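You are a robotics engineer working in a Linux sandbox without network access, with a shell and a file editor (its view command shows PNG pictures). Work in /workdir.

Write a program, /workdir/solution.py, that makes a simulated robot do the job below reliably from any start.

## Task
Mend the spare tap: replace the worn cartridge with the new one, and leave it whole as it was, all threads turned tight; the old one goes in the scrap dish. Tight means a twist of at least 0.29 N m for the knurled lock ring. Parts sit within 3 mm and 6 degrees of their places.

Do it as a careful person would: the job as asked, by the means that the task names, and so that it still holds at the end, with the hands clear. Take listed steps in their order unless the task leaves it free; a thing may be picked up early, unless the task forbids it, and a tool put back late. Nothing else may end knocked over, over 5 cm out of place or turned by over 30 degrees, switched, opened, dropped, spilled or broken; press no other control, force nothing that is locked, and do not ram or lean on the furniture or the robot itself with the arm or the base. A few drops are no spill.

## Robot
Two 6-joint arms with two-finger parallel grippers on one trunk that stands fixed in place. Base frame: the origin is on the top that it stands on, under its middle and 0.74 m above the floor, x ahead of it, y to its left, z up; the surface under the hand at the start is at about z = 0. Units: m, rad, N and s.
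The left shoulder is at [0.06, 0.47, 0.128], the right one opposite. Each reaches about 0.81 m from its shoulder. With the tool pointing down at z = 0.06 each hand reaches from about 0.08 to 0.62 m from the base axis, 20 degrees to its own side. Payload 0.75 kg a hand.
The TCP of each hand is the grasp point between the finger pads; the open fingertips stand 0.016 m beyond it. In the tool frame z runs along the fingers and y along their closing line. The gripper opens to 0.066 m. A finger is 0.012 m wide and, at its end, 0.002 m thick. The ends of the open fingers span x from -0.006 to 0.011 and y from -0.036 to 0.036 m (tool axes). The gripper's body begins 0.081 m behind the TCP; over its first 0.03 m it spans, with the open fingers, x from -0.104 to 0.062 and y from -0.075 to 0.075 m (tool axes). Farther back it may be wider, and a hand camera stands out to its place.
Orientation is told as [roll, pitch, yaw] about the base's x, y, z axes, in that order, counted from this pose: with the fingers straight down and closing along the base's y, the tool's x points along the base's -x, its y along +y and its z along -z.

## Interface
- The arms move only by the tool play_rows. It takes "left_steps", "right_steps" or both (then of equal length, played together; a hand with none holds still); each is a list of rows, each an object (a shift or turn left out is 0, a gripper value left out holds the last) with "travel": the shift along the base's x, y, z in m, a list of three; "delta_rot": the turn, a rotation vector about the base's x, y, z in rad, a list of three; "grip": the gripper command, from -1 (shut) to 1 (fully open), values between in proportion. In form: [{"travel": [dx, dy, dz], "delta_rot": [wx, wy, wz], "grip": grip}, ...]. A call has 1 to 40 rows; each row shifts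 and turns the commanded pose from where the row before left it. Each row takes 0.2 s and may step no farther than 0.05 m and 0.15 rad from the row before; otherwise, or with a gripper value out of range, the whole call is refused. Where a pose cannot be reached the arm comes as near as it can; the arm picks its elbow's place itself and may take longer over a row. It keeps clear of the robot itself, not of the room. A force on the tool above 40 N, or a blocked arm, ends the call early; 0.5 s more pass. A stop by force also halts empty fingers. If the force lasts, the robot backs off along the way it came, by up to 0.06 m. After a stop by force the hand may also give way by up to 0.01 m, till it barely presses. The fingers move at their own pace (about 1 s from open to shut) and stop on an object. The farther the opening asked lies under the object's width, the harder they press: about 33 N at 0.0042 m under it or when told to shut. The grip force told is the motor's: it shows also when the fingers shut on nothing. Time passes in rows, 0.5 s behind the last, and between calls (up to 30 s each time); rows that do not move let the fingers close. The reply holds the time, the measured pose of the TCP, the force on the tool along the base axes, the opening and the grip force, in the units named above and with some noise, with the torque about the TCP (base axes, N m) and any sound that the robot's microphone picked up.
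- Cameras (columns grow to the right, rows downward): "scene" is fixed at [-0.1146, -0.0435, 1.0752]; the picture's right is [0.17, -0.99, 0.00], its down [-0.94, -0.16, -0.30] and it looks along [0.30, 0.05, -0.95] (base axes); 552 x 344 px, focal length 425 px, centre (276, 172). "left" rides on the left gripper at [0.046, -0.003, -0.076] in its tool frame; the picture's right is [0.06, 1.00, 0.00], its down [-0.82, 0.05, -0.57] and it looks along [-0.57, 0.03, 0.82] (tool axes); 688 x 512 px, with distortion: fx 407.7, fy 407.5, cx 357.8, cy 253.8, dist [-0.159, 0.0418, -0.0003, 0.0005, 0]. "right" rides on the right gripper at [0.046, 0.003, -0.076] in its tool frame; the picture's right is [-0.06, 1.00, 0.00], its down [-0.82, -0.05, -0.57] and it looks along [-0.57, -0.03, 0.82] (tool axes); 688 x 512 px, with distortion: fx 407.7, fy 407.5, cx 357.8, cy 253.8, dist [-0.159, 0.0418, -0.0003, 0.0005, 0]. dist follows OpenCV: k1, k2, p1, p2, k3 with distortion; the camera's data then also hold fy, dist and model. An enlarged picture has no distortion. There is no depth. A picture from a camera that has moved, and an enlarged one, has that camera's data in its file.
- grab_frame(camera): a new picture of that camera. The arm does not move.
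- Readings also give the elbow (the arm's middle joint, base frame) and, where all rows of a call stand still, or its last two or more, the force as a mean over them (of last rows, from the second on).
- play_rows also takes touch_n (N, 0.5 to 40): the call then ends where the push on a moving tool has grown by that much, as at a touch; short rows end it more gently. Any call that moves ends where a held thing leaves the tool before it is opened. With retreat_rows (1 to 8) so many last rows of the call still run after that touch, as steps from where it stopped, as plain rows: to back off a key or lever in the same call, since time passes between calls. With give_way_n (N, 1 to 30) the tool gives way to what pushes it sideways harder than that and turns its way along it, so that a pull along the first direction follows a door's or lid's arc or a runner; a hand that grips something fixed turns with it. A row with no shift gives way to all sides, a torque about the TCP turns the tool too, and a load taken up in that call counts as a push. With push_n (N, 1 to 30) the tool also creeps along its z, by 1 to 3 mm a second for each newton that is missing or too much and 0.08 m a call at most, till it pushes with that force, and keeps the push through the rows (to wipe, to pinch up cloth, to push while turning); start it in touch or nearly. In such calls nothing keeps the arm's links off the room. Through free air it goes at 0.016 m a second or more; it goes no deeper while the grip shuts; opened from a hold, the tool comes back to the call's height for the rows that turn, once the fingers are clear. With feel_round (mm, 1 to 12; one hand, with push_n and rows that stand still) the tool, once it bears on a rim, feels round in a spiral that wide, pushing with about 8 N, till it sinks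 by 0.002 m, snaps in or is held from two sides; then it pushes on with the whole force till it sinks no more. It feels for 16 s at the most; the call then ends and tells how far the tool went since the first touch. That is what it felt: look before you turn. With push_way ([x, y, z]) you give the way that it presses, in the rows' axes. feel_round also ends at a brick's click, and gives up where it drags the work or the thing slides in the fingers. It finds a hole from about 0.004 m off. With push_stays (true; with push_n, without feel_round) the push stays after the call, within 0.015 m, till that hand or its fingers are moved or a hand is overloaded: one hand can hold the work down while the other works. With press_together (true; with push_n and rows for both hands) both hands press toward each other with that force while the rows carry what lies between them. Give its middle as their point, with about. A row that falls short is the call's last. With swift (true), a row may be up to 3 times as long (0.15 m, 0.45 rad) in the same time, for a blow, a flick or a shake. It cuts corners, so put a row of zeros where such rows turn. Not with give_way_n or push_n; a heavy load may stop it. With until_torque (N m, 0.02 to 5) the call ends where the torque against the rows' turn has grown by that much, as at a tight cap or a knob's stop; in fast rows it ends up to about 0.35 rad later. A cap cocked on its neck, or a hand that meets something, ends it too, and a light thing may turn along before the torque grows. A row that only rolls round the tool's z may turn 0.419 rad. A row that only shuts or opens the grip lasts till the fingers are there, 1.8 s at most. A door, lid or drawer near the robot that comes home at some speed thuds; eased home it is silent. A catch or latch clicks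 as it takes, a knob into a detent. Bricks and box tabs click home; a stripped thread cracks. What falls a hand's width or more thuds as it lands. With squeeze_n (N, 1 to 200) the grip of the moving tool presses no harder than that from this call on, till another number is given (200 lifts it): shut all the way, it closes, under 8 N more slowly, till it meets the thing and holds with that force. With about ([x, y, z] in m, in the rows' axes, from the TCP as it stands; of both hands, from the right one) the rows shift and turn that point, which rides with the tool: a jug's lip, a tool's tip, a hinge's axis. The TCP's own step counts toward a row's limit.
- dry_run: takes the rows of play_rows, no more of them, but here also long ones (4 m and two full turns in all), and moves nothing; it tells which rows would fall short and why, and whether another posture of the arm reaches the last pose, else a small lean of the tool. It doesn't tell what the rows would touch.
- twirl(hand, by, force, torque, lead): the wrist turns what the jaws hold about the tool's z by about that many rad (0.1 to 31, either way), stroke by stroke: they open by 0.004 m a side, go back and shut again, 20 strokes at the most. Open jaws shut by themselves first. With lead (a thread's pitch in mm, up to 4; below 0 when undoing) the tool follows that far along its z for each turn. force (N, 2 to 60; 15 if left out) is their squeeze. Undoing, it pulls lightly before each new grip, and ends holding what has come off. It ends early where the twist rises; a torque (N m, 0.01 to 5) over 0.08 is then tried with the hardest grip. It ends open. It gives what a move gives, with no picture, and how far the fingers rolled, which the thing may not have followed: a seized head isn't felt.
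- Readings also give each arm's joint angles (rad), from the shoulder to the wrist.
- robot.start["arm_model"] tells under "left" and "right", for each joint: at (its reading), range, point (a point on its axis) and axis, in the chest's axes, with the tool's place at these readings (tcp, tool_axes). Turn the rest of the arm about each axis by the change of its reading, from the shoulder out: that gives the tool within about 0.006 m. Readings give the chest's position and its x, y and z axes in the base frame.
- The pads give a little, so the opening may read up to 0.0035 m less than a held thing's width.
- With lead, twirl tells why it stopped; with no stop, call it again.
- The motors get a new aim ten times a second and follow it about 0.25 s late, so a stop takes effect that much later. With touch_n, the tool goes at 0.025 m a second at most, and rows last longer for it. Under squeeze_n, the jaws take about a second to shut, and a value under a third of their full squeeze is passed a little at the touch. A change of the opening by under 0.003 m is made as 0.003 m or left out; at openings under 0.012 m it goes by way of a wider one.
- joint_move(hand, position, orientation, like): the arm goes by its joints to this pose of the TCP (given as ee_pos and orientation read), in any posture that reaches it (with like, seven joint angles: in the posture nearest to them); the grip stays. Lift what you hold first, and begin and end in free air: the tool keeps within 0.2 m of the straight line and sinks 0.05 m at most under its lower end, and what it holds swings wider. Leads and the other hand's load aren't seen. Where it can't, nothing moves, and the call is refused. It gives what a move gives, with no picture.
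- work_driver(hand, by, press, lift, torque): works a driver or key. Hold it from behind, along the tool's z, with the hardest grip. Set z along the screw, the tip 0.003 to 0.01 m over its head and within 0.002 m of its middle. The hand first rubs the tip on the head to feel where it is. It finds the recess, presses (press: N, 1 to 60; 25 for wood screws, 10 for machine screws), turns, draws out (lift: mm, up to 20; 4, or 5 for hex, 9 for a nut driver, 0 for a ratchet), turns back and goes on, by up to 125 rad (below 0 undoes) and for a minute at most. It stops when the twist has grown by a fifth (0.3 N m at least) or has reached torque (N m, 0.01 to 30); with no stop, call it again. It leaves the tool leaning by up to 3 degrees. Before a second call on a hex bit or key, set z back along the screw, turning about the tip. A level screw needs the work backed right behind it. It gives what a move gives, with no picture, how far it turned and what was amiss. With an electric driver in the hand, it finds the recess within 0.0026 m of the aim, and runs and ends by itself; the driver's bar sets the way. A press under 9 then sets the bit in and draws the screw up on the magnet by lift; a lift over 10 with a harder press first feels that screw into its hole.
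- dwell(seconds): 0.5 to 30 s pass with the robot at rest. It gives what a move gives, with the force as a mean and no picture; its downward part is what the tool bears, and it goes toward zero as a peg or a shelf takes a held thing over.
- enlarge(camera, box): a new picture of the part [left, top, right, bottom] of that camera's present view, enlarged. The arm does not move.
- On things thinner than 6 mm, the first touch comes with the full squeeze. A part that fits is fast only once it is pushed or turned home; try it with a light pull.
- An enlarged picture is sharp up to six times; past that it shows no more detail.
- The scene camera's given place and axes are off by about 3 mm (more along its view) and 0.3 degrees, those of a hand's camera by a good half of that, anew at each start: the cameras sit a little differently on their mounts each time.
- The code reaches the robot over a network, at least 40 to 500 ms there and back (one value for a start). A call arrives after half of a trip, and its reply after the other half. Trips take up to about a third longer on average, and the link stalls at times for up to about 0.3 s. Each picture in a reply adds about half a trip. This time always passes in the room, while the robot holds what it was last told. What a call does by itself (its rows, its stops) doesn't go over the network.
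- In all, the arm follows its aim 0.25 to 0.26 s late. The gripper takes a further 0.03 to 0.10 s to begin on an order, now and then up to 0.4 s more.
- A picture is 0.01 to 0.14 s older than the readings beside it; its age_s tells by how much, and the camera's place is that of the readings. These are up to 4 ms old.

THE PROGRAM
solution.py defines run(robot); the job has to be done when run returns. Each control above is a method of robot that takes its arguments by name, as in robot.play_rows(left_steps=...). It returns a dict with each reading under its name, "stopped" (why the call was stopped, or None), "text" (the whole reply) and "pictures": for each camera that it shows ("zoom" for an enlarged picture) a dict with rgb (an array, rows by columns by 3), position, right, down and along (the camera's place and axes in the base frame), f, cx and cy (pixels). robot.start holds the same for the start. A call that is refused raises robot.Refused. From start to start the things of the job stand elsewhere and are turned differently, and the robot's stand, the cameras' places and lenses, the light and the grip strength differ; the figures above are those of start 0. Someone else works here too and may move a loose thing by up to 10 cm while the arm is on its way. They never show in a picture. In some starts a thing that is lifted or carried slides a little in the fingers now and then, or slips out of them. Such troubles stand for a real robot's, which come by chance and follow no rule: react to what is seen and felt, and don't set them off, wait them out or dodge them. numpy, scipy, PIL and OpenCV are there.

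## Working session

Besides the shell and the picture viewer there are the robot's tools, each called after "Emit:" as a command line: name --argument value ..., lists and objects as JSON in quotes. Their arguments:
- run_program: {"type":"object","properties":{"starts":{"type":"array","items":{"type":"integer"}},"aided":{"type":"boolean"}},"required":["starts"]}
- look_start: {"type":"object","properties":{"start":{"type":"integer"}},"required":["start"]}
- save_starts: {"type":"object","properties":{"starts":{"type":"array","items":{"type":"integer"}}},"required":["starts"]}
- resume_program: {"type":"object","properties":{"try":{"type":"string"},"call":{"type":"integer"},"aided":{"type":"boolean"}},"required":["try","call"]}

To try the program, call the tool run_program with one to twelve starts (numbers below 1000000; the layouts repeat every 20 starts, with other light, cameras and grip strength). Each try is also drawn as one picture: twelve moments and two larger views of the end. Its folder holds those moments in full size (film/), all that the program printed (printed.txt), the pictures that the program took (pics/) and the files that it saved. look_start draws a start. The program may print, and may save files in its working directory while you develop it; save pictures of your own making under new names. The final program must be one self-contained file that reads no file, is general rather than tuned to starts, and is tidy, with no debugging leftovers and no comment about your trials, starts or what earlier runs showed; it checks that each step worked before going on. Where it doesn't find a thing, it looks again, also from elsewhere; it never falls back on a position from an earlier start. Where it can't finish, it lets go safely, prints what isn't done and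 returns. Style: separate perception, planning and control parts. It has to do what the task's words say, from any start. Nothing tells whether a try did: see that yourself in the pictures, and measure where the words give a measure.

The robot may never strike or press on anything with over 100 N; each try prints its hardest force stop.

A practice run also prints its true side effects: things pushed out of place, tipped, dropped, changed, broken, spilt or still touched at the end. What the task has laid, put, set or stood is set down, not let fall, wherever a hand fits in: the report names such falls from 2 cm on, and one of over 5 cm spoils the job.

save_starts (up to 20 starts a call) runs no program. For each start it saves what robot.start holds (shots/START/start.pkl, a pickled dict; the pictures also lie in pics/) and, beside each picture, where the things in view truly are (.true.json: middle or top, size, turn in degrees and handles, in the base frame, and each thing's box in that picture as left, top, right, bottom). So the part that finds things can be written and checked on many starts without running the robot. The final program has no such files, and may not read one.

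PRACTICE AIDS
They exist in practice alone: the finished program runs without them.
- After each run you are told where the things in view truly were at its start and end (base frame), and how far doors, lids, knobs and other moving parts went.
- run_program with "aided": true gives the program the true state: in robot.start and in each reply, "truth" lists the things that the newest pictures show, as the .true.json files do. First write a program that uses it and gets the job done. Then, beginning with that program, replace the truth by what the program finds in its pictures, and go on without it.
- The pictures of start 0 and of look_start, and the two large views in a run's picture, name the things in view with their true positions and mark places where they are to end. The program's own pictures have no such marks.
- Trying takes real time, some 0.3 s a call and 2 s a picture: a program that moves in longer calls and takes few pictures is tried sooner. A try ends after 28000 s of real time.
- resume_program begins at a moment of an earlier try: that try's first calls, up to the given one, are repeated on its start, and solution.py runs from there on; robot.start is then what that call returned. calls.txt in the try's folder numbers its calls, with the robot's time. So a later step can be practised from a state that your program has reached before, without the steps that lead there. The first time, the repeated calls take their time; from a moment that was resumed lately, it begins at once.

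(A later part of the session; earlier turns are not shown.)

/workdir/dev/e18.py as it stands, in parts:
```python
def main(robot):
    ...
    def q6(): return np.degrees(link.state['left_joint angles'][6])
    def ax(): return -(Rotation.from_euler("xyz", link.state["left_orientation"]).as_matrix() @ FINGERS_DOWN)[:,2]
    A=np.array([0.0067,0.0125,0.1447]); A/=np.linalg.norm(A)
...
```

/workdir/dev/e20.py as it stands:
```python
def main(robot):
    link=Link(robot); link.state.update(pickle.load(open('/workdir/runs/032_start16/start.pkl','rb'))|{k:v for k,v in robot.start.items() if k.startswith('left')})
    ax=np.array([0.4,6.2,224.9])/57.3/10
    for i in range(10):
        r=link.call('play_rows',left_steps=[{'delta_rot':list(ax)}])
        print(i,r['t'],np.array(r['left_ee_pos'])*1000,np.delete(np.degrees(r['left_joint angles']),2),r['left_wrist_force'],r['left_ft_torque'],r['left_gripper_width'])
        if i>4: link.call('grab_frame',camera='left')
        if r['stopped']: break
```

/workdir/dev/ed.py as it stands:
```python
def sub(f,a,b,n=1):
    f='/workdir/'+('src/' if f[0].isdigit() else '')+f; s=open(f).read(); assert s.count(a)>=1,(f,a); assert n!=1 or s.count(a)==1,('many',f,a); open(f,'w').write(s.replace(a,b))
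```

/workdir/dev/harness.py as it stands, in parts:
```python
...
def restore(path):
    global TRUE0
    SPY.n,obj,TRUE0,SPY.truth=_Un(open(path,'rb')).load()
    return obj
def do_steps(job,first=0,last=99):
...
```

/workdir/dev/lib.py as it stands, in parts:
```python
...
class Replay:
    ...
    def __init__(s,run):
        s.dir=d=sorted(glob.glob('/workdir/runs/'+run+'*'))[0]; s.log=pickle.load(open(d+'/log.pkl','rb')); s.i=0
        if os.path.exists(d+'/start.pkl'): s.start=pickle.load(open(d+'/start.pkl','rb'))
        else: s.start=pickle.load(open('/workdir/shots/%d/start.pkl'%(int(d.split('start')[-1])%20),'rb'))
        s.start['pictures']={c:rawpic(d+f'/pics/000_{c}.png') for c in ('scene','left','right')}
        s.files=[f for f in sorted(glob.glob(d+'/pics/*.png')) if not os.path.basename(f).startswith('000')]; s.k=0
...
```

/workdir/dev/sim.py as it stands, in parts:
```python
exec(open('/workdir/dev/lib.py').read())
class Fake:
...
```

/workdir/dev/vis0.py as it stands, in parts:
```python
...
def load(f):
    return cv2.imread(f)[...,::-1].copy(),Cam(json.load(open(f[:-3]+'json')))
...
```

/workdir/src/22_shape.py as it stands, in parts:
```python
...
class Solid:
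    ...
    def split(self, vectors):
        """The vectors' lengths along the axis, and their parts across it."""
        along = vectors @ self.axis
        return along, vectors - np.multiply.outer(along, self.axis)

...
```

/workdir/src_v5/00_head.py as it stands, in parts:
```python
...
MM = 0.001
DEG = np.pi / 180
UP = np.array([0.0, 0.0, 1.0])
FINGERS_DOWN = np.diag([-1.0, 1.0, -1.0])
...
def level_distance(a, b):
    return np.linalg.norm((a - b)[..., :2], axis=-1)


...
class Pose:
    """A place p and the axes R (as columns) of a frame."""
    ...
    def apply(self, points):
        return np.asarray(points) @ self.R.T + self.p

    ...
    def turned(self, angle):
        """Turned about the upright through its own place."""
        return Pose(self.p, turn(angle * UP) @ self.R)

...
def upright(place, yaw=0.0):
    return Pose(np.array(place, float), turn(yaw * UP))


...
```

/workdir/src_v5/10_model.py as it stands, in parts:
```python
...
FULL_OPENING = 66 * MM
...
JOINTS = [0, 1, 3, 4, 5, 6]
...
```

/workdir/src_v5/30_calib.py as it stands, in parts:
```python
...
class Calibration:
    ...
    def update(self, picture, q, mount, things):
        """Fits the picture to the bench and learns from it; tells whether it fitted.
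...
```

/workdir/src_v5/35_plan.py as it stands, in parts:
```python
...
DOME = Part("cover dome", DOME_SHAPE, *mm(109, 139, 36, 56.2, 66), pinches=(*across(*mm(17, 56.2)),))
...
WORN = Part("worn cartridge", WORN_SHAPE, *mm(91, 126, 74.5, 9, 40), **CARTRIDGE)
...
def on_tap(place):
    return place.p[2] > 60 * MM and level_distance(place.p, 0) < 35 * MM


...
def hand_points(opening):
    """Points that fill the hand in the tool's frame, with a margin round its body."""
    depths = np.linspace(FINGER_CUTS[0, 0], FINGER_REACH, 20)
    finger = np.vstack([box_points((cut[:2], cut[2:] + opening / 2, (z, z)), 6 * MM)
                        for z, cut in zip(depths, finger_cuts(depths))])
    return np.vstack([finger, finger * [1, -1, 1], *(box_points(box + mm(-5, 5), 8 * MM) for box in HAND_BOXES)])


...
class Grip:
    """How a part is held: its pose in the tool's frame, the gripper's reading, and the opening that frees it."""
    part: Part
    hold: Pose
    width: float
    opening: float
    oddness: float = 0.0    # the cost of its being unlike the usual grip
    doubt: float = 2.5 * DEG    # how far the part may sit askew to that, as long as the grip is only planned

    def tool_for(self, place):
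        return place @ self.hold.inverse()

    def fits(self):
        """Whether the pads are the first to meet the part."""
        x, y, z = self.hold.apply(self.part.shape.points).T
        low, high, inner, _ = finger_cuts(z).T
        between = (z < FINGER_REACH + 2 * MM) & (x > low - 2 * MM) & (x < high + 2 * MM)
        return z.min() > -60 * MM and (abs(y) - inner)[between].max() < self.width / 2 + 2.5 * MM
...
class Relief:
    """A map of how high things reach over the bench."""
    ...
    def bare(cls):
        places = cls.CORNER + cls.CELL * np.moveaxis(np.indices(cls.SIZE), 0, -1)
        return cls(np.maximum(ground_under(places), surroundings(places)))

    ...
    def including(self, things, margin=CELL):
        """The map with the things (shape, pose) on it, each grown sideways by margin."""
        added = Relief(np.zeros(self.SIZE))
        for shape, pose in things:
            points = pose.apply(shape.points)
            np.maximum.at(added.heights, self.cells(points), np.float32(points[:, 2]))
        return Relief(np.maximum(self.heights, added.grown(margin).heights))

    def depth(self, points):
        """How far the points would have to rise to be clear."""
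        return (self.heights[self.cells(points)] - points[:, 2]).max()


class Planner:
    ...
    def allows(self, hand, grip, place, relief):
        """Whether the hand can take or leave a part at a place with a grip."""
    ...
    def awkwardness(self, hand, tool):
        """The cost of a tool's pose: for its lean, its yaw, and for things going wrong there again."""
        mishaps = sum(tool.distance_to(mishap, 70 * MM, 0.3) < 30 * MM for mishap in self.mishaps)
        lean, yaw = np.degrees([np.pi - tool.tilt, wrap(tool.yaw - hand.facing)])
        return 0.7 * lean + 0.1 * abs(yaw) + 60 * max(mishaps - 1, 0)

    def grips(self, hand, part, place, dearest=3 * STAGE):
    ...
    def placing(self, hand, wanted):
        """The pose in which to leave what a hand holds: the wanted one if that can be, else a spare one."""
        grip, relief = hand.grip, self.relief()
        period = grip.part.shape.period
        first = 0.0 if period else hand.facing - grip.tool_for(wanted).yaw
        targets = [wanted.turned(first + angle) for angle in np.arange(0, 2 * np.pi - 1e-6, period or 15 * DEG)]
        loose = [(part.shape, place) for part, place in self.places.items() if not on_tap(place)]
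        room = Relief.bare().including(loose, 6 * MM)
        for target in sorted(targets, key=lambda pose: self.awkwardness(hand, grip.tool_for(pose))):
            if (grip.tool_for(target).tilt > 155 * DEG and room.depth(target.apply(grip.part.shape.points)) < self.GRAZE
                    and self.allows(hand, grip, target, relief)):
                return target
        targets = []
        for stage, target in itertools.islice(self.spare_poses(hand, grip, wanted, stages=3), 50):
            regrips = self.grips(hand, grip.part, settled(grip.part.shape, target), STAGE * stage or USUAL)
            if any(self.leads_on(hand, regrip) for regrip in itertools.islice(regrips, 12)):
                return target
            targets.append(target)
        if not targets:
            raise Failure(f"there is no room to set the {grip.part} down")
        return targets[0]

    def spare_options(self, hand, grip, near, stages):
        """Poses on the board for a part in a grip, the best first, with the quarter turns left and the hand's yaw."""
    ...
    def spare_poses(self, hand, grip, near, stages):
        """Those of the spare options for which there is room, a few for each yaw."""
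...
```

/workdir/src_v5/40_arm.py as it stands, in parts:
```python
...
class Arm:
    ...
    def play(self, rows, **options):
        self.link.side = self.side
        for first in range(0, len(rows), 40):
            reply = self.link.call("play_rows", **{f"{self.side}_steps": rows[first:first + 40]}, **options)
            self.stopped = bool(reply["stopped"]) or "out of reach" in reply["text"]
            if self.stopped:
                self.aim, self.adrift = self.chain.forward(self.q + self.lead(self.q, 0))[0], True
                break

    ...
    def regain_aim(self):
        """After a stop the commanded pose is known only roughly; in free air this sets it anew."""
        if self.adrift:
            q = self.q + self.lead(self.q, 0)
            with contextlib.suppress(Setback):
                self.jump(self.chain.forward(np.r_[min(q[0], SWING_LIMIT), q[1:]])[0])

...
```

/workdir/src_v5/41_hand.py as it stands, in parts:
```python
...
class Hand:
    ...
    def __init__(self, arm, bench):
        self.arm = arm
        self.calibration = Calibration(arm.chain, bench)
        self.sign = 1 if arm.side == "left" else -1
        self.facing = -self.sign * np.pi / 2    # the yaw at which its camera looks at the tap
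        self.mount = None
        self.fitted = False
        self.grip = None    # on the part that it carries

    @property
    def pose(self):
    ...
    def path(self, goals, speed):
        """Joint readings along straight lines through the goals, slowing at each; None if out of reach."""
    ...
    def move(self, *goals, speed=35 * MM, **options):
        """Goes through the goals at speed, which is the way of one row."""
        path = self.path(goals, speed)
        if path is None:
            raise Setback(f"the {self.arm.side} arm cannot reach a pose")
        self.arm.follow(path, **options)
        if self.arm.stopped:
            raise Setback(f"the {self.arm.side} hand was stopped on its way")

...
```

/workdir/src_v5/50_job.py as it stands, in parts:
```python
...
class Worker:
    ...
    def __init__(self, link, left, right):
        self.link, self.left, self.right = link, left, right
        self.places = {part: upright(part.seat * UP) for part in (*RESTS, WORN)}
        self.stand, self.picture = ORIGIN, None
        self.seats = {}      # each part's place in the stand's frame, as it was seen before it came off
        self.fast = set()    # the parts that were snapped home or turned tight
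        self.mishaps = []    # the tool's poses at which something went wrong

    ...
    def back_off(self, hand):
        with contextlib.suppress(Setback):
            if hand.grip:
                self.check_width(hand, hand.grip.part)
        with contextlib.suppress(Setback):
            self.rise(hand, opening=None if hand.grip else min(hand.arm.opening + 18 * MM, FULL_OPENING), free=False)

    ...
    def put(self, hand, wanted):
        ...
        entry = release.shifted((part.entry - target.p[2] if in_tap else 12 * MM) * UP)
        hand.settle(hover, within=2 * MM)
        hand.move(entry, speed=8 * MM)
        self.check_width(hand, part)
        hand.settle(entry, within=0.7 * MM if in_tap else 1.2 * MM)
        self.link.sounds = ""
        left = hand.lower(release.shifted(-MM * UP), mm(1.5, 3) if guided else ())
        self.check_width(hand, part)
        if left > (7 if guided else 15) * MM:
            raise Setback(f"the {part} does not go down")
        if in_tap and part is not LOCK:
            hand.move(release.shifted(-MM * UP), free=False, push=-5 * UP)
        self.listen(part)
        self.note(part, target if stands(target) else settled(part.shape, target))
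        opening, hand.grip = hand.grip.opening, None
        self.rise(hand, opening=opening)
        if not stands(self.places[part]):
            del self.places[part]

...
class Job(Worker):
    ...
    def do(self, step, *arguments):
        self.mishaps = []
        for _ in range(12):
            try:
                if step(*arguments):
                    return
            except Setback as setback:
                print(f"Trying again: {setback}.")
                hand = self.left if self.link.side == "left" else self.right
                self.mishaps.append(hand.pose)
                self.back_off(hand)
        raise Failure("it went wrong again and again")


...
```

```bash
cd /workdir && awk '/^== 9/{f=1} /^== 10/{f=0} f' runs/047_start618/notes.txt | cut -c1-175; grep -c "does not go down" runs/04[1-9]*/notes.txt runs/04[1-9]*/printed.txt | grep -v ":0"
```

```text
== 9 put back the thrust ring (call 150, t 368)
  look 151 l at [ 44 283  77] 82 0.95 inn [-0.4  0.1 -0.3] st [ 0.1 -1.5  0.1]
    Wnear heat limit ring 0.75 100 [ 45.4 214.4  18.1] err [ 0.4 -0.6 -0.4] (yaw -0)
    Wnear lock ring 0.92 70 [-46.2 303.3   8.9] err [-1.2  0.3 -0.6] (yaw -122)
    near thrust ring 0.78 100 [ 45.6 285.   18.2] err [ 0.6 -0.  -0.3] (yaw -0)
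  pick 151 l thrust ring w36 cost 0 [ 46 285  34] yaw -90 pitch -0 roll -0
  placing 155 [  0  -2 142] yaw -90 pitch -0 roll -0 tilt 0 0.1s
  look 158 l at [  0  -1 191] 69 0.86 inn [ 0.1 -0.2  0.2] st [-0.2 -1.5  0.1]
    held thrust ring 0.86 82 [  0.2  -0.4 172.7] err [-0.8  0.6  1.2] (yaw -0) truetilt 3 slide [ 0.8  0.1  2.7  0.1  4.9 -0.1]
  placing 158 [ -1  -1 145] yaw -90 pitch 5 roll -0 tilt 0 0.1s
    lower False calls 162-169 miss [ 0.4 -1.7 13.  -1.  -0.3  0.1] F [ 0. -2.  7.]
Trying again: the thrust ring does not go down.
  placing 170 [ -1  -1 145] yaw -90 pitch 5 roll -0 tilt 0 0.1s
  look 172 l at [ -2  -1 192] 66 0.84 inn [-0.2  0.1 -0. ] st [-0.2 -1.5  0.1]
    held thrust ring 0.49 92 [ -1.3   2.1 176.7] err [-0.3  3.1  0.2] (yaw -0) truetilt 37 slide [ 3.8  0.2 -3.3 -0.3 28.9  0.7]
  placing 172 [ -1  -1 145] yaw -90 pitch 5 roll -0 tilt 0 0.0s
    lower False calls 173-180 miss [-0.3 -1.2 10.5 -1.2 -0.3  0.2] F [-0. -0.  6.]
Trying again: the thrust ring does not go down.
  placing 181 [ -1  -1 145] yaw -60 pitch 5 roll -0 tilt 0 0.1s
  look 183 l at [ -2  -2 193] 94 0.94 inn [-0.1 -0.5 -0. ] st [-0.3 -0.9  0.1]
    held thrust ring 0.49 90 [ -3.4   1.3 179.1] err [-2.4  2.3  0.6] (yaw 29) truetilt 38 slide [ 3.8 -0.  -5.4 -0.2 28.5  0.6]
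  placing 183 [ -1   0 145] yaw -60 pitch 5 roll -0 tilt 0 0.1s
    lower False calls 185-193 miss [ 1.2 -2.3  7.1 -1.1  0.8  0. ] F [-1.  4.  1.]
Trying again: the thrust ring does not go down.
  placing 194 [ -1   0 145] yaw -60 pitch 5 roll -0 tilt 0 0.1s
  look 196 l at [ -2  -2 197] 99 0.95 inn [-0.3  0.1  0. ] st [-0.4 -0.9  0.1]
    held thrust ring 0.42 90 [ -3.5   0.7 182.3] err [-2.5  1.7 -4.2] (yaw 29) truetilt 31 slide [ 3.9  0.1 -4.1  0.3 30.  -0.8]
  placing 196 [ -2   0 145] yaw -60 pitch 5 roll -0 tilt 0 0.1s
    lower True calls 201-207 miss [-0.1  0.1  0.  -0.3  1.1  0. ] F [ 2. -8.  2.]
  look 211 l at [ -1  -2 189] 85 0.86 inn [-0.1 -0.4  0.2] st [-0.4 -0.6  0.1]
    near thrust ring 0.79 83 [ -0.6  -0.5 126.2] err [-0.6 -0.5  0.7] (yaw 30)
runs/042_start306/notes.txt:1
runs/042_start313/notes.txt:1
runs/047_start618/notes.txt:3
runs/049_start621/notes.txt:10
runs/049_start622/notes.txt:10
```

```bash
cd /workdir && for r in 623 628 631; do echo == $r; tail -32 runs/049_start$r/notes.txt | cut -c1-200 | head -22; done
```

```text
== 623
  SHORT 195 right hand out of reach, approached as far as the arm can row 9 (row 9: the arm would meet the robot's body; short by 0.005 m and 0.0 rad)
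Trying again: the right hand was stopped on its way.
  look 199 r at [-118  -50   86] 102 1.00 inn [-0.1  0.   0.1] st [ 0.1  0.8 -0. ]
    near worn cartridge 0.79 70 [-140.2  -18.1   17. ] err [15.8 33.9 36.5] -0.3 truetilt 90
  ODDpick 199 r worn cartridge w36 cost 235 [-145  -34   25] yaw 61 pitch 1 roll -26
  SHORT 200 right hand out of reach, approached as far as the arm can row 9 (row 9: the arm would meet the robot's body; short by 0.006 m and 0.0 rad)
Trying again: the right hand was stopped on its way.
  look 204 r at [-134  -77   87] 89 0.94 inn [-0.1  0.  -0.1] st [ 0.2  0.8 -0. ]
    near worn cartridge 0.75 100 [-139.9  -17.7   16.8] err [16.1 34.3 36.3] -0.5 truetilt 90
  ODDpick 204 r worn cartridge w19 cost 225 [-160  -62   24] yaw 61 pitch 1 roll -26
  SHORT 205 right hand out of reach, approached as far as the arm can row 9 (row 9: the arm would meet the robot's body; short by 0.008 m and 0.017 rad)
Trying again: the right hand was stopped on its way.
Traceback (most recent call last):
  File "solution.py", line 2248, in run
    try: main(SPY)
         ~~~~^^^^^
  File "solution.py", line 2270, in main
    link=Link(robot); job=Job(link,*find_hands(link)); do_steps(job)
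                                                       ~~~~~~~~^^^^^
  File "solution.py", line 2233, in do_steps
    print(f'== {i} {name} (call {SPY.n}, t {SPY.t:.0f})'); job.do(*step)
                                                           ~~~~~~^^^^^^^
== 628
  SHORT 76 left hand out of reach, approached as far as the arm can row 2 (row 2: the arm would meet the robot's body; short by 0.004 m and 0.14 rad)
Trying again: the left hand was stopped on its way.
  SHORT 78 left hand out of reach, approached as far as the arm can row 2 (row 2: the arm would meet the robot's body; short by 0.004 m and 0.14 rad)
Trying again: the left hand was stopped on its way.
  SHORT 80 left hand out of reach, approached as far as the arm can row 2 (row 2: the arm would meet the robot's body; short by 0.005 m and 0.14 rad)
Trying again: the left hand was stopped on its way.
  SHORT 82 left hand out of reach, approached as far as the arm can row 2 (row 2: the arm would meet the robot's body; short by 0.005 m and 0.14 rad)
Trying again: the left hand was stopped on its way.
  SHORT 84 left hand out of reach, approached as far as the arm can row 2 (row 2: the arm would meet the robot's body; short by 0.005 m and 0.14 rad)
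Trying again: the left hand was stopped on its way.
  SHORT 86 left hand out of reach, approached as far as the arm can row 2 (row 2: the arm would meet the robot's body; short by 0.004 m and 0.14 rad)
Trying again: the left hand was stopped on its way.
Traceback (most recent call last):
  File "solution.py", line 2248, in run
    try: main(SPY)
         ~~~~^^^^^
  File "solution.py", line 2270, in main
    link=Link(robot); job=Job(link,*find_hands(link)); do_steps(job)
                                                       ~~~~~~~~^^^^^
  File "solution.py", line 2233, in do_steps
    print(f'== {i} {name} (call {SPY.n}, t {SPY.t:.0f})'); job.do(*step)
                                                           ~~~~~~^^^^^^^
== 631
    fallen lock ring 0.65 590 [-154.7   89.     1.4] err [-0.7 -0.   0.9] (yaw 34) 66s
Trying again: the left arm cannot reach a pose.
Trying again: the left arm cannot reach a pose.
Trying again: the left arm cannot reach a pose.
Trying again: the left arm cannot reach a pose.
Trying again: the left arm cannot reach a pose.
Trying again: the left arm cannot reach a pose.
Trying again: the left arm cannot reach a pose.
Trying again: the left arm cannot reach a pose.
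Trying again: the left arm cannot reach a pose.
Trying again: the left arm cannot reach a pose.
Trying again: the left arm cannot reach a pose.
Traceback (most recent call last):
  File "solution.py", line 2248, in run
    try: main(SPY)
         ~~~~^^^^^
  File "solution.py", line 2270, in main
    link=Link(robot); job=Job(link,*find_hands(link)); do_steps(job)
                                                       ~~~~~~~~^^^^^
  File "solution.py", line 2233, in do_steps
    print(f'== {i} {name} (call {SPY.n}, t {SPY.t:.0f})'); job.do(*step)
                                                           ~~~~~~^^^^^^^
```

```bash
cd /workdir && cat > dev/g2.py <<'E'
exec(open('/workdir/dev/lib.py').read())
seen=set()
for d in sorted(glob.glob('/workdir/runs/0[2-4]*')):
    if not os.path.exists(d+'/log.pkl'): continue
    for n,name,kw,r in pickle.load(open(d+'/log.pkl','rb')):
        if "meet the robot" in r.get('text',''):
            side='left' if 'left_steps' in kw else 'right'
            q=np.array(r[side+'_joint angles'])[JOINTS]; key=(d,side,*np.round(q[:3],1))
            if key in seen: continue
            seen.add(key); t=r['text']; i=t.find('(row')
            print(os.path.basename(d)[:3],d[-3:],n,side[0],np.round(np.degrees(q)).astype(int),np.round(np.array(r[side+'_ee_pos'])*1000).astype(int),np.round(np.degrees(r[side+'_orientation'])).astype(int),t[i:i+100].split(';')[1][:32])
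E
OMP_NUM_THREADS=1 python3 dev/g2.py | tail -50
```

```text
Traceback (most recent call last):
  File "/workdir/dev/g2.py", line 8, in <module>
    q=np.array(r[side+'_joint angles'])[JOINTS]; key=(d,side,*np.round(q[:3],1))
               ~^^^^^^^^^^^^^^^^^^^^^^
KeyError: 'left_joint angles'
```

View /workdir/start0/pics/000_scene.png

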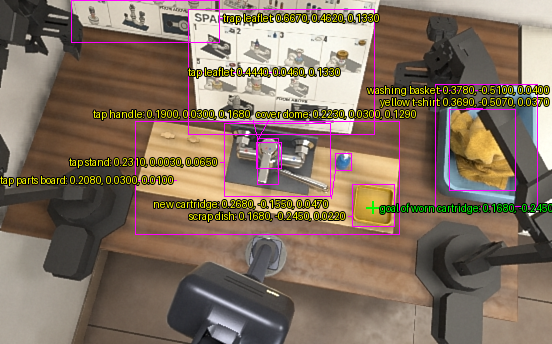

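```bash
cd /workdir && cat > dev/g2.py <<'E'
exec(open('/workdir/dev/lib.py').read())
seen=set()
for d in sorted(glob.glob('/workdir/runs/0[2-4]*')):
    if not os.path.exists(d+'/log.pkl'): continue
    for n,name,kw,r in pickle.load(open(d+'/log.pkl','rb')):
        if "meet the robot" in r.get('text','') and name=='play_rows':
            side='left' if 'left_steps' in kw else 'right'
            q=np.array(r[side+'_joint angles'])[JOINTS]; key=(d,side,*np.round(q[:3],1))
            if key in seen: continue
            seen.add(key); t=r['text']; i=t.find('(row')
            pose=Pose(np.array(r[side+'_ee_pos']),Rotation.from_euler('xyz',r[side+'_orientation']).as_matrix()@FINGERS_DOWN)
            P=pose.apply(hand_points(r[side+'_gripper_width'])); k=level_distance(P,0).argmin()
            print(os.path.basename(d)[:3],d[-3:],n,side[0],np.round(np.degrees(q)).astype(int),np.round(pose.p*1000).astype(int),np.round(np.degrees(r[side+'_orientation'])).astype(int),t[i:i+110].split(';')[1][10:36],'mast %.0f z %.0f'%(level_distance(P[k],0)*1000,P[k,2]*1000))
E
OMP_NUM_THREADS=1 python3 dev/g2.py | tail -44
```

```text
022 t14 228 l [ 77  29  65   3  83 149] [166 -26 138] [ 1  4 72] 0.002 m and 0.07 rad)
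righ mast 86 z 212
028 t14 282 l [ 77  16  72   3  90 -14] [153  30 212] [ -3  -3 -90] 0.025 m and 0.0 rad)
right mast 74 z 287
046 511 16 r [ 71 -31 166 -97  16 -54] [ 191 -249   74] [ -16   47 -151] 0.007 m and 0.0 rad)
right mast 251 z 155
047 614 269 l [ 77  29  56   4  92 138] [164 -26 190] [ 1  5 61] 0.0 m and 0.122 rad)
right mast 84 z 262
049 623 158 r [ 76  20 106  34  54  -4] [ 73 -40  37] [27  2 61] 0.005 m and 0.0 rad)
right mast 42 z 137
049 623 163 r [ 76  20 106  34  53  -4] [ 73 -40  37] [27  1 60] 0.006 m and 0.0 rad)
right mast 42 z 137
049 623 173 r [76 24 99 33 55 -4] [ 87 -11  35] [27  1 61] 0.004 m and 0.0 rad)
right mast 41 z 135
049 624 162 l [  -3   -6  151   47   78 -146] [180 334  76] [  -7  -56 -110] 0.003 m and 0.0 rad)
right mast 365 z 71
049 624 186 l [  11  -19  153   39   64 -126] [175 332  62] [  -3  -36 -113] 0.005 m and 0.0 rad)
right mast 335 z 207
049 628 64 l [ 25 -33 149  -3  64 -67] [208 412  83] [  1   2 -93] 0.009 m and 0.0 rad)
right mast 337 z 221
049 636 315 l [ 40 -14 158  78  41  67] [151 222  56] [15 45 97] 0.006 m and 0.0 rad)
right mast 237 z 57
```

```bash
cd /workdir && cat > dev/g2.py <<'E'
exec(open('/workdir/dev/lib.py').read())
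seen=set(); H=hand_points(FULL_OPENING); H=H[ConvexHull(H).vertices] if 0 else H[::3]
ok=[]
for d in sorted(glob.glob('/workdir/runs/04[2-9]*')):
    if not os.path.exists(d+'/log.pkl'): continue
    for n,name,kw,r in pickle.load(open(d+'/log.pkl','rb')):
        if name!='play_rows': continue
        side='left' if 'left_steps' in kw else 'right'; sg=1 if side=='left' else -1
        q=np.array(r[side+'_joint angles'])[JOINTS]
        pose=Pose(np.array(r[side+'_ee_pos']),Rotation.from_euler('xyz',r[side+'_orientation']).as_matrix()@FINGERS_DOWN)
        P=pose.apply(H); dm=level_distance(P,0); ds=level_distance(P,np.array([0.06,sg*0.47,0])); k=ds.argmin()
        row=(os.path.basename(d)[:3],d[-3:],n,side[0],np.round(np.degrees(q)).astype(int),np.round(pose.p*1000).astype(int),'mast %.0f sh %.0f z %.0f'%(dm.min()*1000,ds[k]*1000,P[k,2]*1000))
        if "meet the robot" in r.get('text',''):
            key=(d,side,*np.round(q[:3],1))
            if key not in seen: seen.add(key); print('BAD',*row)
        else: ok.append((dm.min(),ds[k],row))
for i in (0,1):
    seen=set()
    for o in sorted(ok,key=lambda o:o[i]):
        if o[2][:2] not in seen and len(seen)<9: seen.add(o[2][:2]); print('ok',*o[2])
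    print()
E
OMP_NUM_THREADS=1 python3 dev/g2.py | tail -44
```

```text
BAD 046 511 16 r [ 71 -31 166 -97  16 -54] [ 191 -249   74] mast 255 sh 49 z 195
BAD 047 614 269 l [ 77  29  56   4  92 138] [164 -26 190] mast 84 sh 396 z 309
BAD 049 623 158 r [ 76  20 106  34  54  -4] [ 73 -40  37] mast 45 sh 346 z 120
BAD 049 623 163 r [ 76  20 106  34  53  -4] [ 73 -40  37] mast 45 sh 345 z 120
BAD 049 623 173 r [76 24 99 33 55 -4] [ 87 -11  35] mast 48 sh 374 z 117
BAD 049 624 162 l [  -3   -6  151   47   78 -146] [180 334  76] mast 365 sh 88 z 118
BAD 049 624 186 l [  11  -19  153   39   64 -126] [175 332  62] mast 343 sh 83 z 118
BAD 049 628 64 l [ 25 -33 149  -3  64 -67] [208 412  83] mast 337 sh 72 z 187
BAD 049 636 315 l [ 40 -14 158  78  41  67] [151 222  56] mast 240 sh 100 z 82
ok 049 634 48 l [ 77   8 108  28  53 -61] [ 82  47 107] mast 36 sh 307 z 296
ok 049 624 61 l [ 77  21 102  31  54 -65] [80 27 40] mast 45 sh 354 z 239
ok 049 623 190 r [ 76  19 107  34  52  -5] [ 74 -42  38] mast 47 sh 342 z 120
ok 049 636 295 l [ 76  13 108  14  60  40] [112  91  54] mast 78 sh 303 z 129
ok 042 318 70 l [ 76  30  64   2  86 -70] [172 -18 134] mast 82 sh 415 z 219
ok 044 518 78 l [ 76  30  64   2  86 -71] [172 -19 138] mast 82 sh 415 z 243
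ok 047 618 74 l [ 76  30  64   2  86 -71] [171 -20 135] mast 82 sh 417 z 219
ok 044 514 58 l [ 77  30  55   4  93 -69] [164 -26 190] mast 82 sh 417 z 291
ok 043 414 75 l [ 76  30  65   4  83 -70] [165 -25 135] mast 82 sh 416 z 238

ok 046 500 15 r [ 76 -50 158 -34  32  -9] [ 173 -265  135] mast 239 sh 37 z 249
ok 046 511 15 r [  71  -30  166 -100   16  -51] [ 192 -248   73] mast 255 sh 50 z 194
ok 046 506 15 r [ 76 -41 159 -49  25  65] [ 179 -245  119] mast 245 sh 52 z 250
ok 049 628 83 l [ 25 -33 149  -3  64 -67] [206 412  82] mast 335 sh 70 z 186
ok 049 624 158 l [  -6  -16  154   49   80 -117] [177 334  98] mast 352 sh 72 z 168
ok 046 501 15 r [  15  -36  154   57   52 -137] [ 225 -289  134] mast 324 sh 76 z 288
ok 044 511 177 r [ 33 -32 152  53  42  87] [ 201 -252  118] mast 289 sh 89 z 261
ok 043 t11 164 r [ 34 -32 152  54  43  84] [ 198 -248  120] mast 286 sh 90 z 260
ok 049 625 256 l [ 55 -31 151   2  60 -32] [146 336  68] mast 253 sh 93 z 166
```

```bash
cd /workdir && cat > /tmp/e.py <<'E'
exec(open('dev/ed.py').read())
sub('35_plan.py','''    doubt: float = 2.5 * DEG    # how far the part may sit askew to that, as long as the grip is only planned
''','''    doubt: float = 2.5 * DEG    # how far the part may sit askew to that, as long as the grip is only planned
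    misfits: int = 0        # how often the part did not go down from this grip
''')
sub('35_plan.py','''+ 60 * max(mishaps - 1, 0)
''','''+ 60 * max(mishaps - 1, 0) ** 2
''')
sub('35_plan.py','''        """The pose in which to leave what a hand holds: the wanted one if that can be, else a spare one."""
        grip, relief = hand.grip, self.relief()
        period = grip.part.shape.period
        first = 0.0 if period else hand.facing - grip.tool_for(wanted).yaw
        targets = [wanted.turned(first + angle) for angle in np.arange(0, 2 * np.pi - 1e-6, period or 15 * DEG)]
        loose = [(part.shape, place) for part, place in self.places.items() if not on_tap(place)]
        room = Relief.bare().including(loose, 6 * MM)
        for target in sorted(targets, key=lambda pose: self.awkwardness(hand, grip.tool_for(pose))):
            if (grip.tool_for(target).tilt > 155 * DEG and room.depth(target.apply(grip.part.shape.points)) < self.GRAZE
                    and self.allows(hand, grip, target, relief)):
                return target
        targets = []
        for stage, target in itertools.islice(self.spare_poses(hand, grip, wanted, stages=3), 50):
''','''        """The pose in which to leave what a hand holds: the wanted one if that can be, else a spare one."""
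        direct = hand.grip.misfits < 3 and self.direct_placing(hand, hand.grip, wanted)
        return direct or self.spare_placing(hand, hand.grip, wanted)

    def direct_placing(self, hand, grip, wanted):
        """The wanted pose in the turn that suits the hand best, or None."""
        shape, relief = grip.part.shape, self.relief()
        first = 0.0 if shape.period else hand.facing - grip.tool_for(wanted).yaw
        targets = [wanted.turned(first + angle) for angle in np.arange(0, 2 * np.pi - 1e-6, shape.period or 15 * DEG)]
        loose = [(part.shape, place) for part, place in self.places.items() if not on_tap(place)]
        room = Relief.bare().including(loose, 6 * MM)
        for target in sorted(targets, key=lambda pose: self.awkwardness(hand, grip.tool_for(pose))):
            if (grip.tool_for(target).tilt > 155 * DEG and room.depth(target.apply(shape.points)) < self.GRAZE
                    and self.allows(hand, grip, target, relief)):
                return target
        return None

    def spare_placing(self, hand, grip, near):
        """A pose on the board from which the part can be taken better than it is held now."""
        targets = []
        for stage, target in itertools.islice(self.spare_poses(hand, grip, near, stages=3), 50):
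''')
sub('50_job.py','''        if left > (7 if guided else 15) * MM:
''','''        if left > (7 if guided else 15) * MM:
            hand.grip = replace(hand.grip, misfits=hand.grip.misfits + 1)
''')
sub('50_job.py','''        self.mishaps = []    # the tool's poses at which something went wrong''','''        self.mishaps = []    # the poses that a tool was sent to when something went wrong''')
sub('50_job.py','''self.mishaps.append(hand.pose)''','''self.mishaps.append(hand.goal)''')
sub('50_job.py','''        for _ in range(12):
            try:''','''        for _ in range(16):
            try:''')
sub('41_hand.py','''        self.grip = None    # on the part that it carries
''','''        self.grip = None    # on the part that it carries
        self.goal = self.pose    # where it was last sent
''')
sub('41_hand.py','''        path = self.path(goals, speed)
        if path is None:
            raise''','''        self.goal, path = goals[-1], self.path(goals, speed)
        if path is None:
            raise''')
E
python3 /tmp/e.py; cat src/*.py > /tmp/s.py; python3 dev/lint.py /tmp/s.py | grep -v blank; cat dev/_h.py dev/res.sh dev/mk.sh dev/_res.py; grep -n "^== \|DROP" runs/049_start62[1238]/notes.txt | cut -c1-120 | grep -B1 DROP
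```

```text
unused def run
dups [] undefined []
2152 lines
def main(robot):
    job=restore('/workdir/runs/047_start607/cp_13.pkl'); SPY.n=301; job.link.state.update(robot.start); del job.places[HANDLE]
    job.left.arm.adrift=True; job.left.arm.regain_aim(); do_steps(job,13)
#!/bin/bash
# res.sh RUN STEP [LAST]
cd /workdir; d=$(ls -d runs/$1* | head -1)
echo "def main(robot):
    do_steps(restore('/workdir/$d/cp_$2.pkl'),$2,${3:-99})" > dev/_res.py; dev/mk.sh _res.py; echo $d; grep "^== $2 " $d/notes.txt
#!/bin/bash
cd /workdir; cat src/[0-8]*.py dev/harness.py dev/$1 > solution.py
def main(robot):
    do_steps(restore('/workdir/runs/022_start14/cp_10.pkl'),11)
runs/049_start621/notes.txt:1:DROP steps [3, 9, 10]
--
runs/049_start621/notes.txt:25:== 3 take off the cover dome (call 26, t 54)
runs/049_start621/notes.txt:33:DROP cover dome row 3 call 33 at [ -7.  47. 218.]
--
runs/049_start621/notes.txt:153:== 9 put back the thrust ring (call 184, t 682)
runs/049_start621/notes.txt:160:DROP thrust ring row 3 call 191 at [ 23. 160. 137.]
runs/049_start621/notes.txt:194:== 10 put back the lock ring (call 234, t 810)
runs/049_start621/notes.txt:201:DROP lock ring row 5 call 241 at [-19. 116. 169.]
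--
runs/049_start621/notes.txt:242:== 12 put back the cover dome (call 333, t 1032)
runs/049_start622/notes.txt:1:DROP steps [2, 12, 13]
--
runs/049_start622/notes.txt:10:== 2 take off the handle (call 11, t 23)
runs/049_start622/notes.txt:17:DROP handle row 12 call 18 at [-15. 161.  91.]
--
runs/049_start622/notes.txt:165:== 12 put back the cover dome (call 253, t 618)
runs/049_start622/notes.txt:171:DROP cover dome row 9 call 260 at [ -2.  23. 218.]
runs/049_start623/notes.txt:1:DROP steps [7, 8, 10]
--
runs/049_start623/notes.txt:94:== 7 put the worn cartridge in the scrap dish (call 120, t 264)
runs/049_start623/notes.txt:100:DROP worn cartridge row 3 call 129 at [-10. -45. 211.]
runs/049_start628/notes.txt:1:DROP steps [3, 5, 11]
--
runs/049_start628/notes.txt:23:== 3 take off the cover dome (call 29, t 60)
runs/049_start628/notes.txt:30:DROP cover dome row 10 call 37 at [-35. 226. 106.]
```

```bash
cd /workdir && cat > dev/_h.py <<'E'
CASE={621:(3,33,DOME,4),622:(12,260,DOME,13),628:(3,37,DOME,4),623:(7,129,WORN,8)}
def main(robot):
    t=robot.start['t']
    import glob
    for s,(step,call,part,last) in CASE.items():
        log=pickle.load(open(f'/workdir/runs/049_start{s}/log.pkl','rb'))
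        if abs(log[call-1][3]['t']-t)<0.5: break
    print('case',s,t)
    job=restore(f'/workdir/runs/049_start{s}/cp_{step}.pkl'); SPY.n=call; job.link.state.update(robot.start); job.places.pop(part,None)
    for h in (job.left,job.right): h.goal=h.pose
    h=job.right if part is WORN else job.left
    job.seats.setdefault(part,upright(part.seat*UP))
    h.arm.adrift=True; h.arm.regain_aim(); job.back_off(h); do_steps(job,step,last)
E
sh dev/mk.sh _h.py
```

```text
(no output)
```

Emit:
resume_program --try "049_start621" --call 33 --aided true

```text
start 621: the program ran to its end; ended at 502 s after 62 calls; force stops 0; side effects: none; picture: runs/050_start621/film.png
truly, at the start (base frame, m): new cartridge middle [0.268, -0.155, 0.047], turned -60.0 degrees; cover dome middle [0.223, 0.03, 0.129], turned -90.0 degrees; tap handle middle [0.19, 0.03, 0.168], turned -90.0 degrees; scrap dish inside top [0.255, -0.251, 0.013], turned 4.0 degrees; tap leaflet middle [0.439, -0.063, 0.133], turned -91.0 degrees; scrap dish middle [0.255, -0.251, 0.022], turned 4.0 degrees; tap stand middle [0.231, 0.003, 0.065], turned -90.0 degrees; tap parts board middle [0.208, 0.03, 0.01], turned -90.0 degrees; yellow t-shirt middle [0.369, -0.507, 0.037], its own corners (two of the hem, then the upper outer ends) [[0.373, -0.586, 0.006], [0.365, -0.514, 0.006], [0.467, -0.458, 0.006], [0.292, -0.562, 0.006]], the middle of its top edge [0.392, -0.423, 0.01], 21% lying open; trap leaflet middle [0.667, 0.462, 0.133], turned -90.0 degrees; washing basket middle [0.378, -0.51, 0.04], turned 0.0 degrees
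truly, at the end (base frame, m): new cartridge middle [0.268, -0.155, 0.047], turned -60.0 degrees; heat limit ring middle [0.223, 0.03, 0.138], turned -90.0 degrees; knurled lock ring middle [0.223, 0.03, 0.123], turned -90.0 degrees; cover dome middle [0.172, 0.257, 0.029], turned -128.0 degrees; tap handle middle [0.174, 0.201, 0.025], turned -106.0 degrees; worn cartridge middle [0.223, 0.03, 0.128], turned -90.0 degrees; scrap dish inside top [0.255, -0.251, 0.013], turned 4.0 degrees; yellow t-shirt middle [0.369, -0.507, 0.037], its own corners (two of the hem, then the upper outer ends) [[0.373, -0.586, 0.006], [0.365, -0.514, 0.006], [0.467, -0.458, 0.006], [0.292, -0.562, 0.006]], the middle of its top edge [0.392, -0.423, 0.01], 21% lying open; washing basket middle [0.378, -0.51, 0.04], turned 0.0 degrees; scrap dish middle [0.255, -0.251, 0.022], turned 4.0 degrees; tap parts board middle [0.208, 0.03, 0.01], turned -90.0 degrees; tap stand middle [0.231, 0.003, 0.065], turned -90.0 degrees; tap leaflet middle [0.439, -0.063, 0.133], turned -91.0 degrees
```

Emit:
resume_program --try "049_start628" --call 37 --aided true

```text
start 628: the program ran to its end; ended at 449 s after 74 calls; force stops 0; side effects: none; picture: runs/051_start628/film.png
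truly, at the start (base frame, m): new cartridge middle [0.268, -0.155, 0.047], turned -60.0 degrees; cover dome middle [0.223, 0.03, 0.129], turned -90.0 degrees; tap handle middle [0.19, 0.03, 0.168], turned -90.0 degrees; scrap dish inside top [0.168, -0.245, 0.013], turned -90.0 degrees; tap stand middle [0.231, 0.003, 0.065], turned -90.0 degrees; tap leaflet middle [0.45, -0.019, 0.133], turned -88.0 degrees; tap parts board middle [0.208, 0.03, 0.01], turned -90.0 degrees; scrap dish middle [0.168, -0.245, 0.022], turned -90.0 degrees; yellow t-shirt middle [0.369, -0.507, 0.037], its own corners (two of the hem, then the upper outer ends) [[0.373, -0.586, 0.006], [0.365, -0.514, 0.006], [0.467, -0.458, 0.006], [0.292, -0.562, 0.006]], the middle of its top edge [0.392, -0.423, 0.01], 21% lying open; washing basket middle [0.378, -0.51, 0.04], turned 0.0 degrees; filter leaflet middle [0.667, 0.03, 0.133], turned -90.0 degrees
truly, at the end (base frame, m): new cartridge middle [0.268, -0.155, 0.047], turned -60.0 degrees; heat limit ring middle [0.223, 0.03, 0.138], turned -90.0 degrees; knurled lock ring middle [0.223, 0.03, 0.123], turned -90.0 degrees; cover dome middle [0.191, 0.405, 0.02], turned -36.0 degrees; tap handle middle [0.174, 0.195, 0.025], turned -90.0 degrees; worn cartridge middle [0.223, 0.03, 0.128], turned -90.0 degrees; scrap dish inside top [0.168, -0.245, 0.013], turned -90.0 degrees; yellow t-shirt middle [0.369, -0.507, 0.037], its own corners (two of the hem, then the upper outer ends) [[0.373, -0.586, 0.006], [0.365, -0.514, 0.006], [0.467, -0.458, 0.006], [0.292, -0.562, 0.006]], the middle of its top edge [0.392, -0.423, 0.01], 21% lying open; washing basket middle [0.378, -0.51, 0.04], turned 0.0 degrees; scrap dish middle [0.168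, -0.245, 0.022], turned -90.0 degrees; tap leaflet middle [0.45, -0.019, 0.133], turned -88.0 degrees; tap parts board middle [0.208, 0.03, 0.01], turned -90.0 degrees; tap stand middle [0.23, 0.003, 0.065], turned -90.0 degrees
```

```bash
cd /workdir && grep -v "  look \|Wnear" runs/050_start621/notes.txt | cut -c1-150 | head -50; echo; grep -v "Wnear\|fallen" runs/051_start628/notes.txt | cut -c1-150 | tail -42
```

```text
case 621 71.9
== 3 take off the cover dome (call 35, t 74)
    fallen cover dome 0.77 80 [-199.6  116.3   40. ] err [-0.6 -0.7 40. ] (yaw -37) truetilt 180 6s
    fallen cover dome 0.74 153 [-199.6  116.4   40. ] err [-0.6 -0.6 40. ] (yaw -37) truetilt 180 8s
    fallen cover dome 0.76 185 [-199.7  116.4   39.8] err [-0.7 -0.6 39.8] (yaw -37) truetilt 180 15s
    fallen cover dome 0.76 185 [-199.7  116.4   39.8] err [-0.7 -0.6 39.8] (yaw -37) truetilt 180 22s
    fallen cover dome 0.76 185 [-199.7  116.4   39.8] err [-0.7 -0.6 39.8] (yaw -37) truetilt 180 31s
    fallen cover dome 0.76 185 [-199.7  116.4   39.8] err [-0.7 -0.6 39.8] (yaw -37) truetilt 180 38s
    fallen cover dome 0.77 221 [-200.2  116.2   39.1] err [-1.2 -0.8 39.1] (yaw -37) truetilt 180 45s
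    fallen cover dome 0.75 229 [-200.3  116.1   38.9] err [-1.3 -0.9 38.9] (yaw -37) truetilt 180 58s
    fallen cover dome 0.75 229 [-200.3  116.1   38.9] err [-1.3 -0.9 38.9] (yaw -37) truetilt 180 76s
    fallen cover dome 0.72 276 [-200.2  116.2   39.2] err [-1.2 -0.8 39.2] (yaw -37) truetilt 180 94s
    fallen cover dome 0.71 351 [-200.4  116.1   38.9] err [-1.4 -0.9 38.9] (yaw -37) truetilt 180 105s
    fallen cover dome 0.71 351 [-200.4  116.1   38.9] err [-1.4 -0.9 38.9] (yaw -37) truetilt 180 128s
    near cover dome 0.82 100 [-199.2  116.4   38.9] err [-0.2 -0.6 38.9] (yaw -37) truetilt 180
  ODDpick 61 l cover dome w56 cost 248 [-195  120   19] yaw 42 pitch -41 roll 0
  ODDplacing 65 [-53 223  45] yaw -124 pitch 45 roll 9 tilt 94 2.1s
    held cover dome 0.84 79 [-41.1 242.2  94.9] err [10.9 16.2 21.9] (yaw -135) truetilt 94 slide [-0.1  0.3 -0.2 -0.  -0.  -0.6]
  ODDplacing 68 [-26 224  46] yaw -90 pitch 45 roll -0 tilt 94 0.4s
    held cover dome 0.85 79 [-24.9 244.5  95.7] err [ 1.1 19.5 21.7] (yaw -108) truetilt 94 slide [-0.1  0.2 -0.2  0.  -0.1  0.1]
  ODDplacing 70 [-26 224  45] yaw -90 pitch 45 roll -0 tilt 94 0.4s
    lower True calls 72-74 miss [ 1.4 -0.8  0.9 -0.1 -0.1  0.1] F [ 1.  1. -2.]
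    fallen cover dome 0.71 100 [-24.7 244.5  35.6] err [ 0.3 18.5 17.6] (yaw -90) truetilt 90 5s
    fallen cover dome 0.69 200 [-25.  244.7  35.9] err [-0.  18.7 17.9] (yaw -90) truetilt 90 6s
    near cover dome 0.65 100 [-26.  246.5  36.1] err [-1.  20.5 18.1] (yaw -90) truetilt 90
  ODDpick 81 l cover dome w56 cost 65 [-25 216  45] yaw -89 pitch -20 roll 3
  ODDplacing 85 [-50 230  48] yaw -120 pitch 55 roll -0 tilt 15 0.4s
    held cover dome 0.84 80 [-47.2 233.4  70.1] err [3.8 5.4 1.1] (yaw -39) truetilt 16 slide [ 1.6  0.5 -3.5 -0.   2.5  0.4]
  ODDplacing 87 [-51 228  47] yaw -120 pitch 60 roll -0 tilt 13 0.2s
    held cover dome 0.85 79 [-50.8 229.3  68.1] err [2.2 4.3 1.1] (yaw -39) truetilt 11 slide [-0.   0.   0.  -0.   0.   0.2]
  ODDplacing 89 [-51 228  47] yaw -120 pitch 60 roll -0 tilt 13 0.2s
    lower True calls 90-92 miss [ 0.8 -0.   0.  -0.  -0.1  0.3] F [ 2. -0. -2.]
    near cover dome 0.84 100 [-51.4 226.4   9. ] err [-0.4 -0.6 -0. ] (yaw -38)
== DONE (call 95, t 502)
   end tap handle [-49. 171.  25.] -106.0 0 [ 9. 40.]
   end cover dome [-51. 227.  29.] -128.0 0 [ 9. 49.]
   end heat limit ring [  0.   0. 138.] -90.0 0 [134. 143.]
   end knurled lock ring [  0.   0. 123.] -90.0 0 [113. 134.]
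   end worn cartridge [  0.   0. 128.] -90.0 0 [ 91. 166.]
   end new cartridge [  45. -185.   47.] -60.0 0 [ 9. 84.]
   end scrap dish [  32. -281.   22.] 4.0 0 [ 9. 34.]

  SHORT 69 left hand out of reach, approached as far as the arm can row 2 (row 2: the arm would meet the robot's body; short by 0.004 m and 0.14 rad)
Trying again: the left hand was stopped on its way.
  SHORT 71 left hand out of reach, approached as far as the arm can row 2 (row 2: the arm would meet the robot's body; short by 0.005 m and 0.14 rad)
Trying again: the left hand was stopped on its way.
  SHORT 73 left hand out of reach, approached as far as the arm can row 2 (row 2: the arm would meet the robot's body; short by 0.005 m and 0.14 rad)
Trying again: the left hand was stopped on its way.
  SHORT 75 left hand out of reach, approached as far as the arm can row 2 (row 2: the arm would meet the robot's body; short by 0.004 m and 0.14 rad)
Trying again: the left hand was stopped on its way.
  SHORT 77 left hand out of reach, approached as far as the arm can row 2 (row 2: the arm would meet the robot's body; short by 0.002 m and 0.122 rad)
Trying again: the left hand was stopped on its way.
  SHORT 79 left hand out of reach, approached as far as the arm can row 2 (row 2: the arm would meet the robot's body; short by 0.003 m and 0.14 rad)
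Trying again: the left hand was stopped on its way.
  SHORT 81 left hand out of reach, approached as far as the arm can row 2 (row 2: the arm would meet the robot's body; short by 0.002 m and 0.14 rad)
Trying again: the left hand was stopped on its way.
  SHORT 83 left hand out of reach, approached as far as the arm can row 2 (row 2: the arm would meet the robot's body; short by 0.003 m and 0.14 rad)
Trying again: the left hand was stopped on its way.
  SHORT 85 left hand out of reach, approached as far as the arm can row 2 (row 2: the arm would meet the robot's body; short by 0.001 m and 0.14 rad)
Trying again: the left hand was stopped on its way.
  SHORT 87 left hand out of reach, approached as far as the arm can row 2 (row 2: the arm would meet the robot's body; short by 0.001 m and 0.14 rad)
Trying again: the left hand was stopped on its way.
  SHORT 89 left hand out of reach, approached as far as the arm can row 2 (row 2: the arm would meet the robot's body; short by 0.002 m and 0.14 rad)
Trying again: the left hand was stopped on its way.
  SHORT 91 left hand out of reach, approached as far as the arm can row 2 (row 2: the arm would meet the robot's body; short by 0.002 m and 0.14 rad)
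Trying again: the left hand was stopped on its way.
  SHORT 93 left hand out of reach, approached as far as the arm can row 2 (row 2: the arm would meet the robot's body; short by 0.001 m and 0.14 rad)
Trying again: the left hand was stopped on its way.
  SHORT 95 left hand out of reach, approached as far as the arm can row 2 (row 2: the arm would meet the robot's body; short by 0.001 m and 0.14 rad)
Trying again: the left hand was stopped on its way.
Traceback (most recent call last):
  File "solution.py", line 2271, in run
    try: main(SPY)
         ~~~~^^^^^
  File "solution.py", line 2286, in main
    h.arm.adrift=True; h.arm.regain_aim(); job.back_off(h); do_steps(job,step,last)
                                                            ~~~~~~~~^^^^^^^^^^^^^^^
  File "solution.py", line 2256, in do_steps
    print(f'== {i} {name} (call {SPY.n}, t {SPY.t:.0f})'); job.do(*step)
                                                           ~~~~~~^^^^^^^
  File "solution.py", line 2116, in do
    raise Failure("it went wrong again and again")
<run_path>.Failure: it went wrong again and again
```

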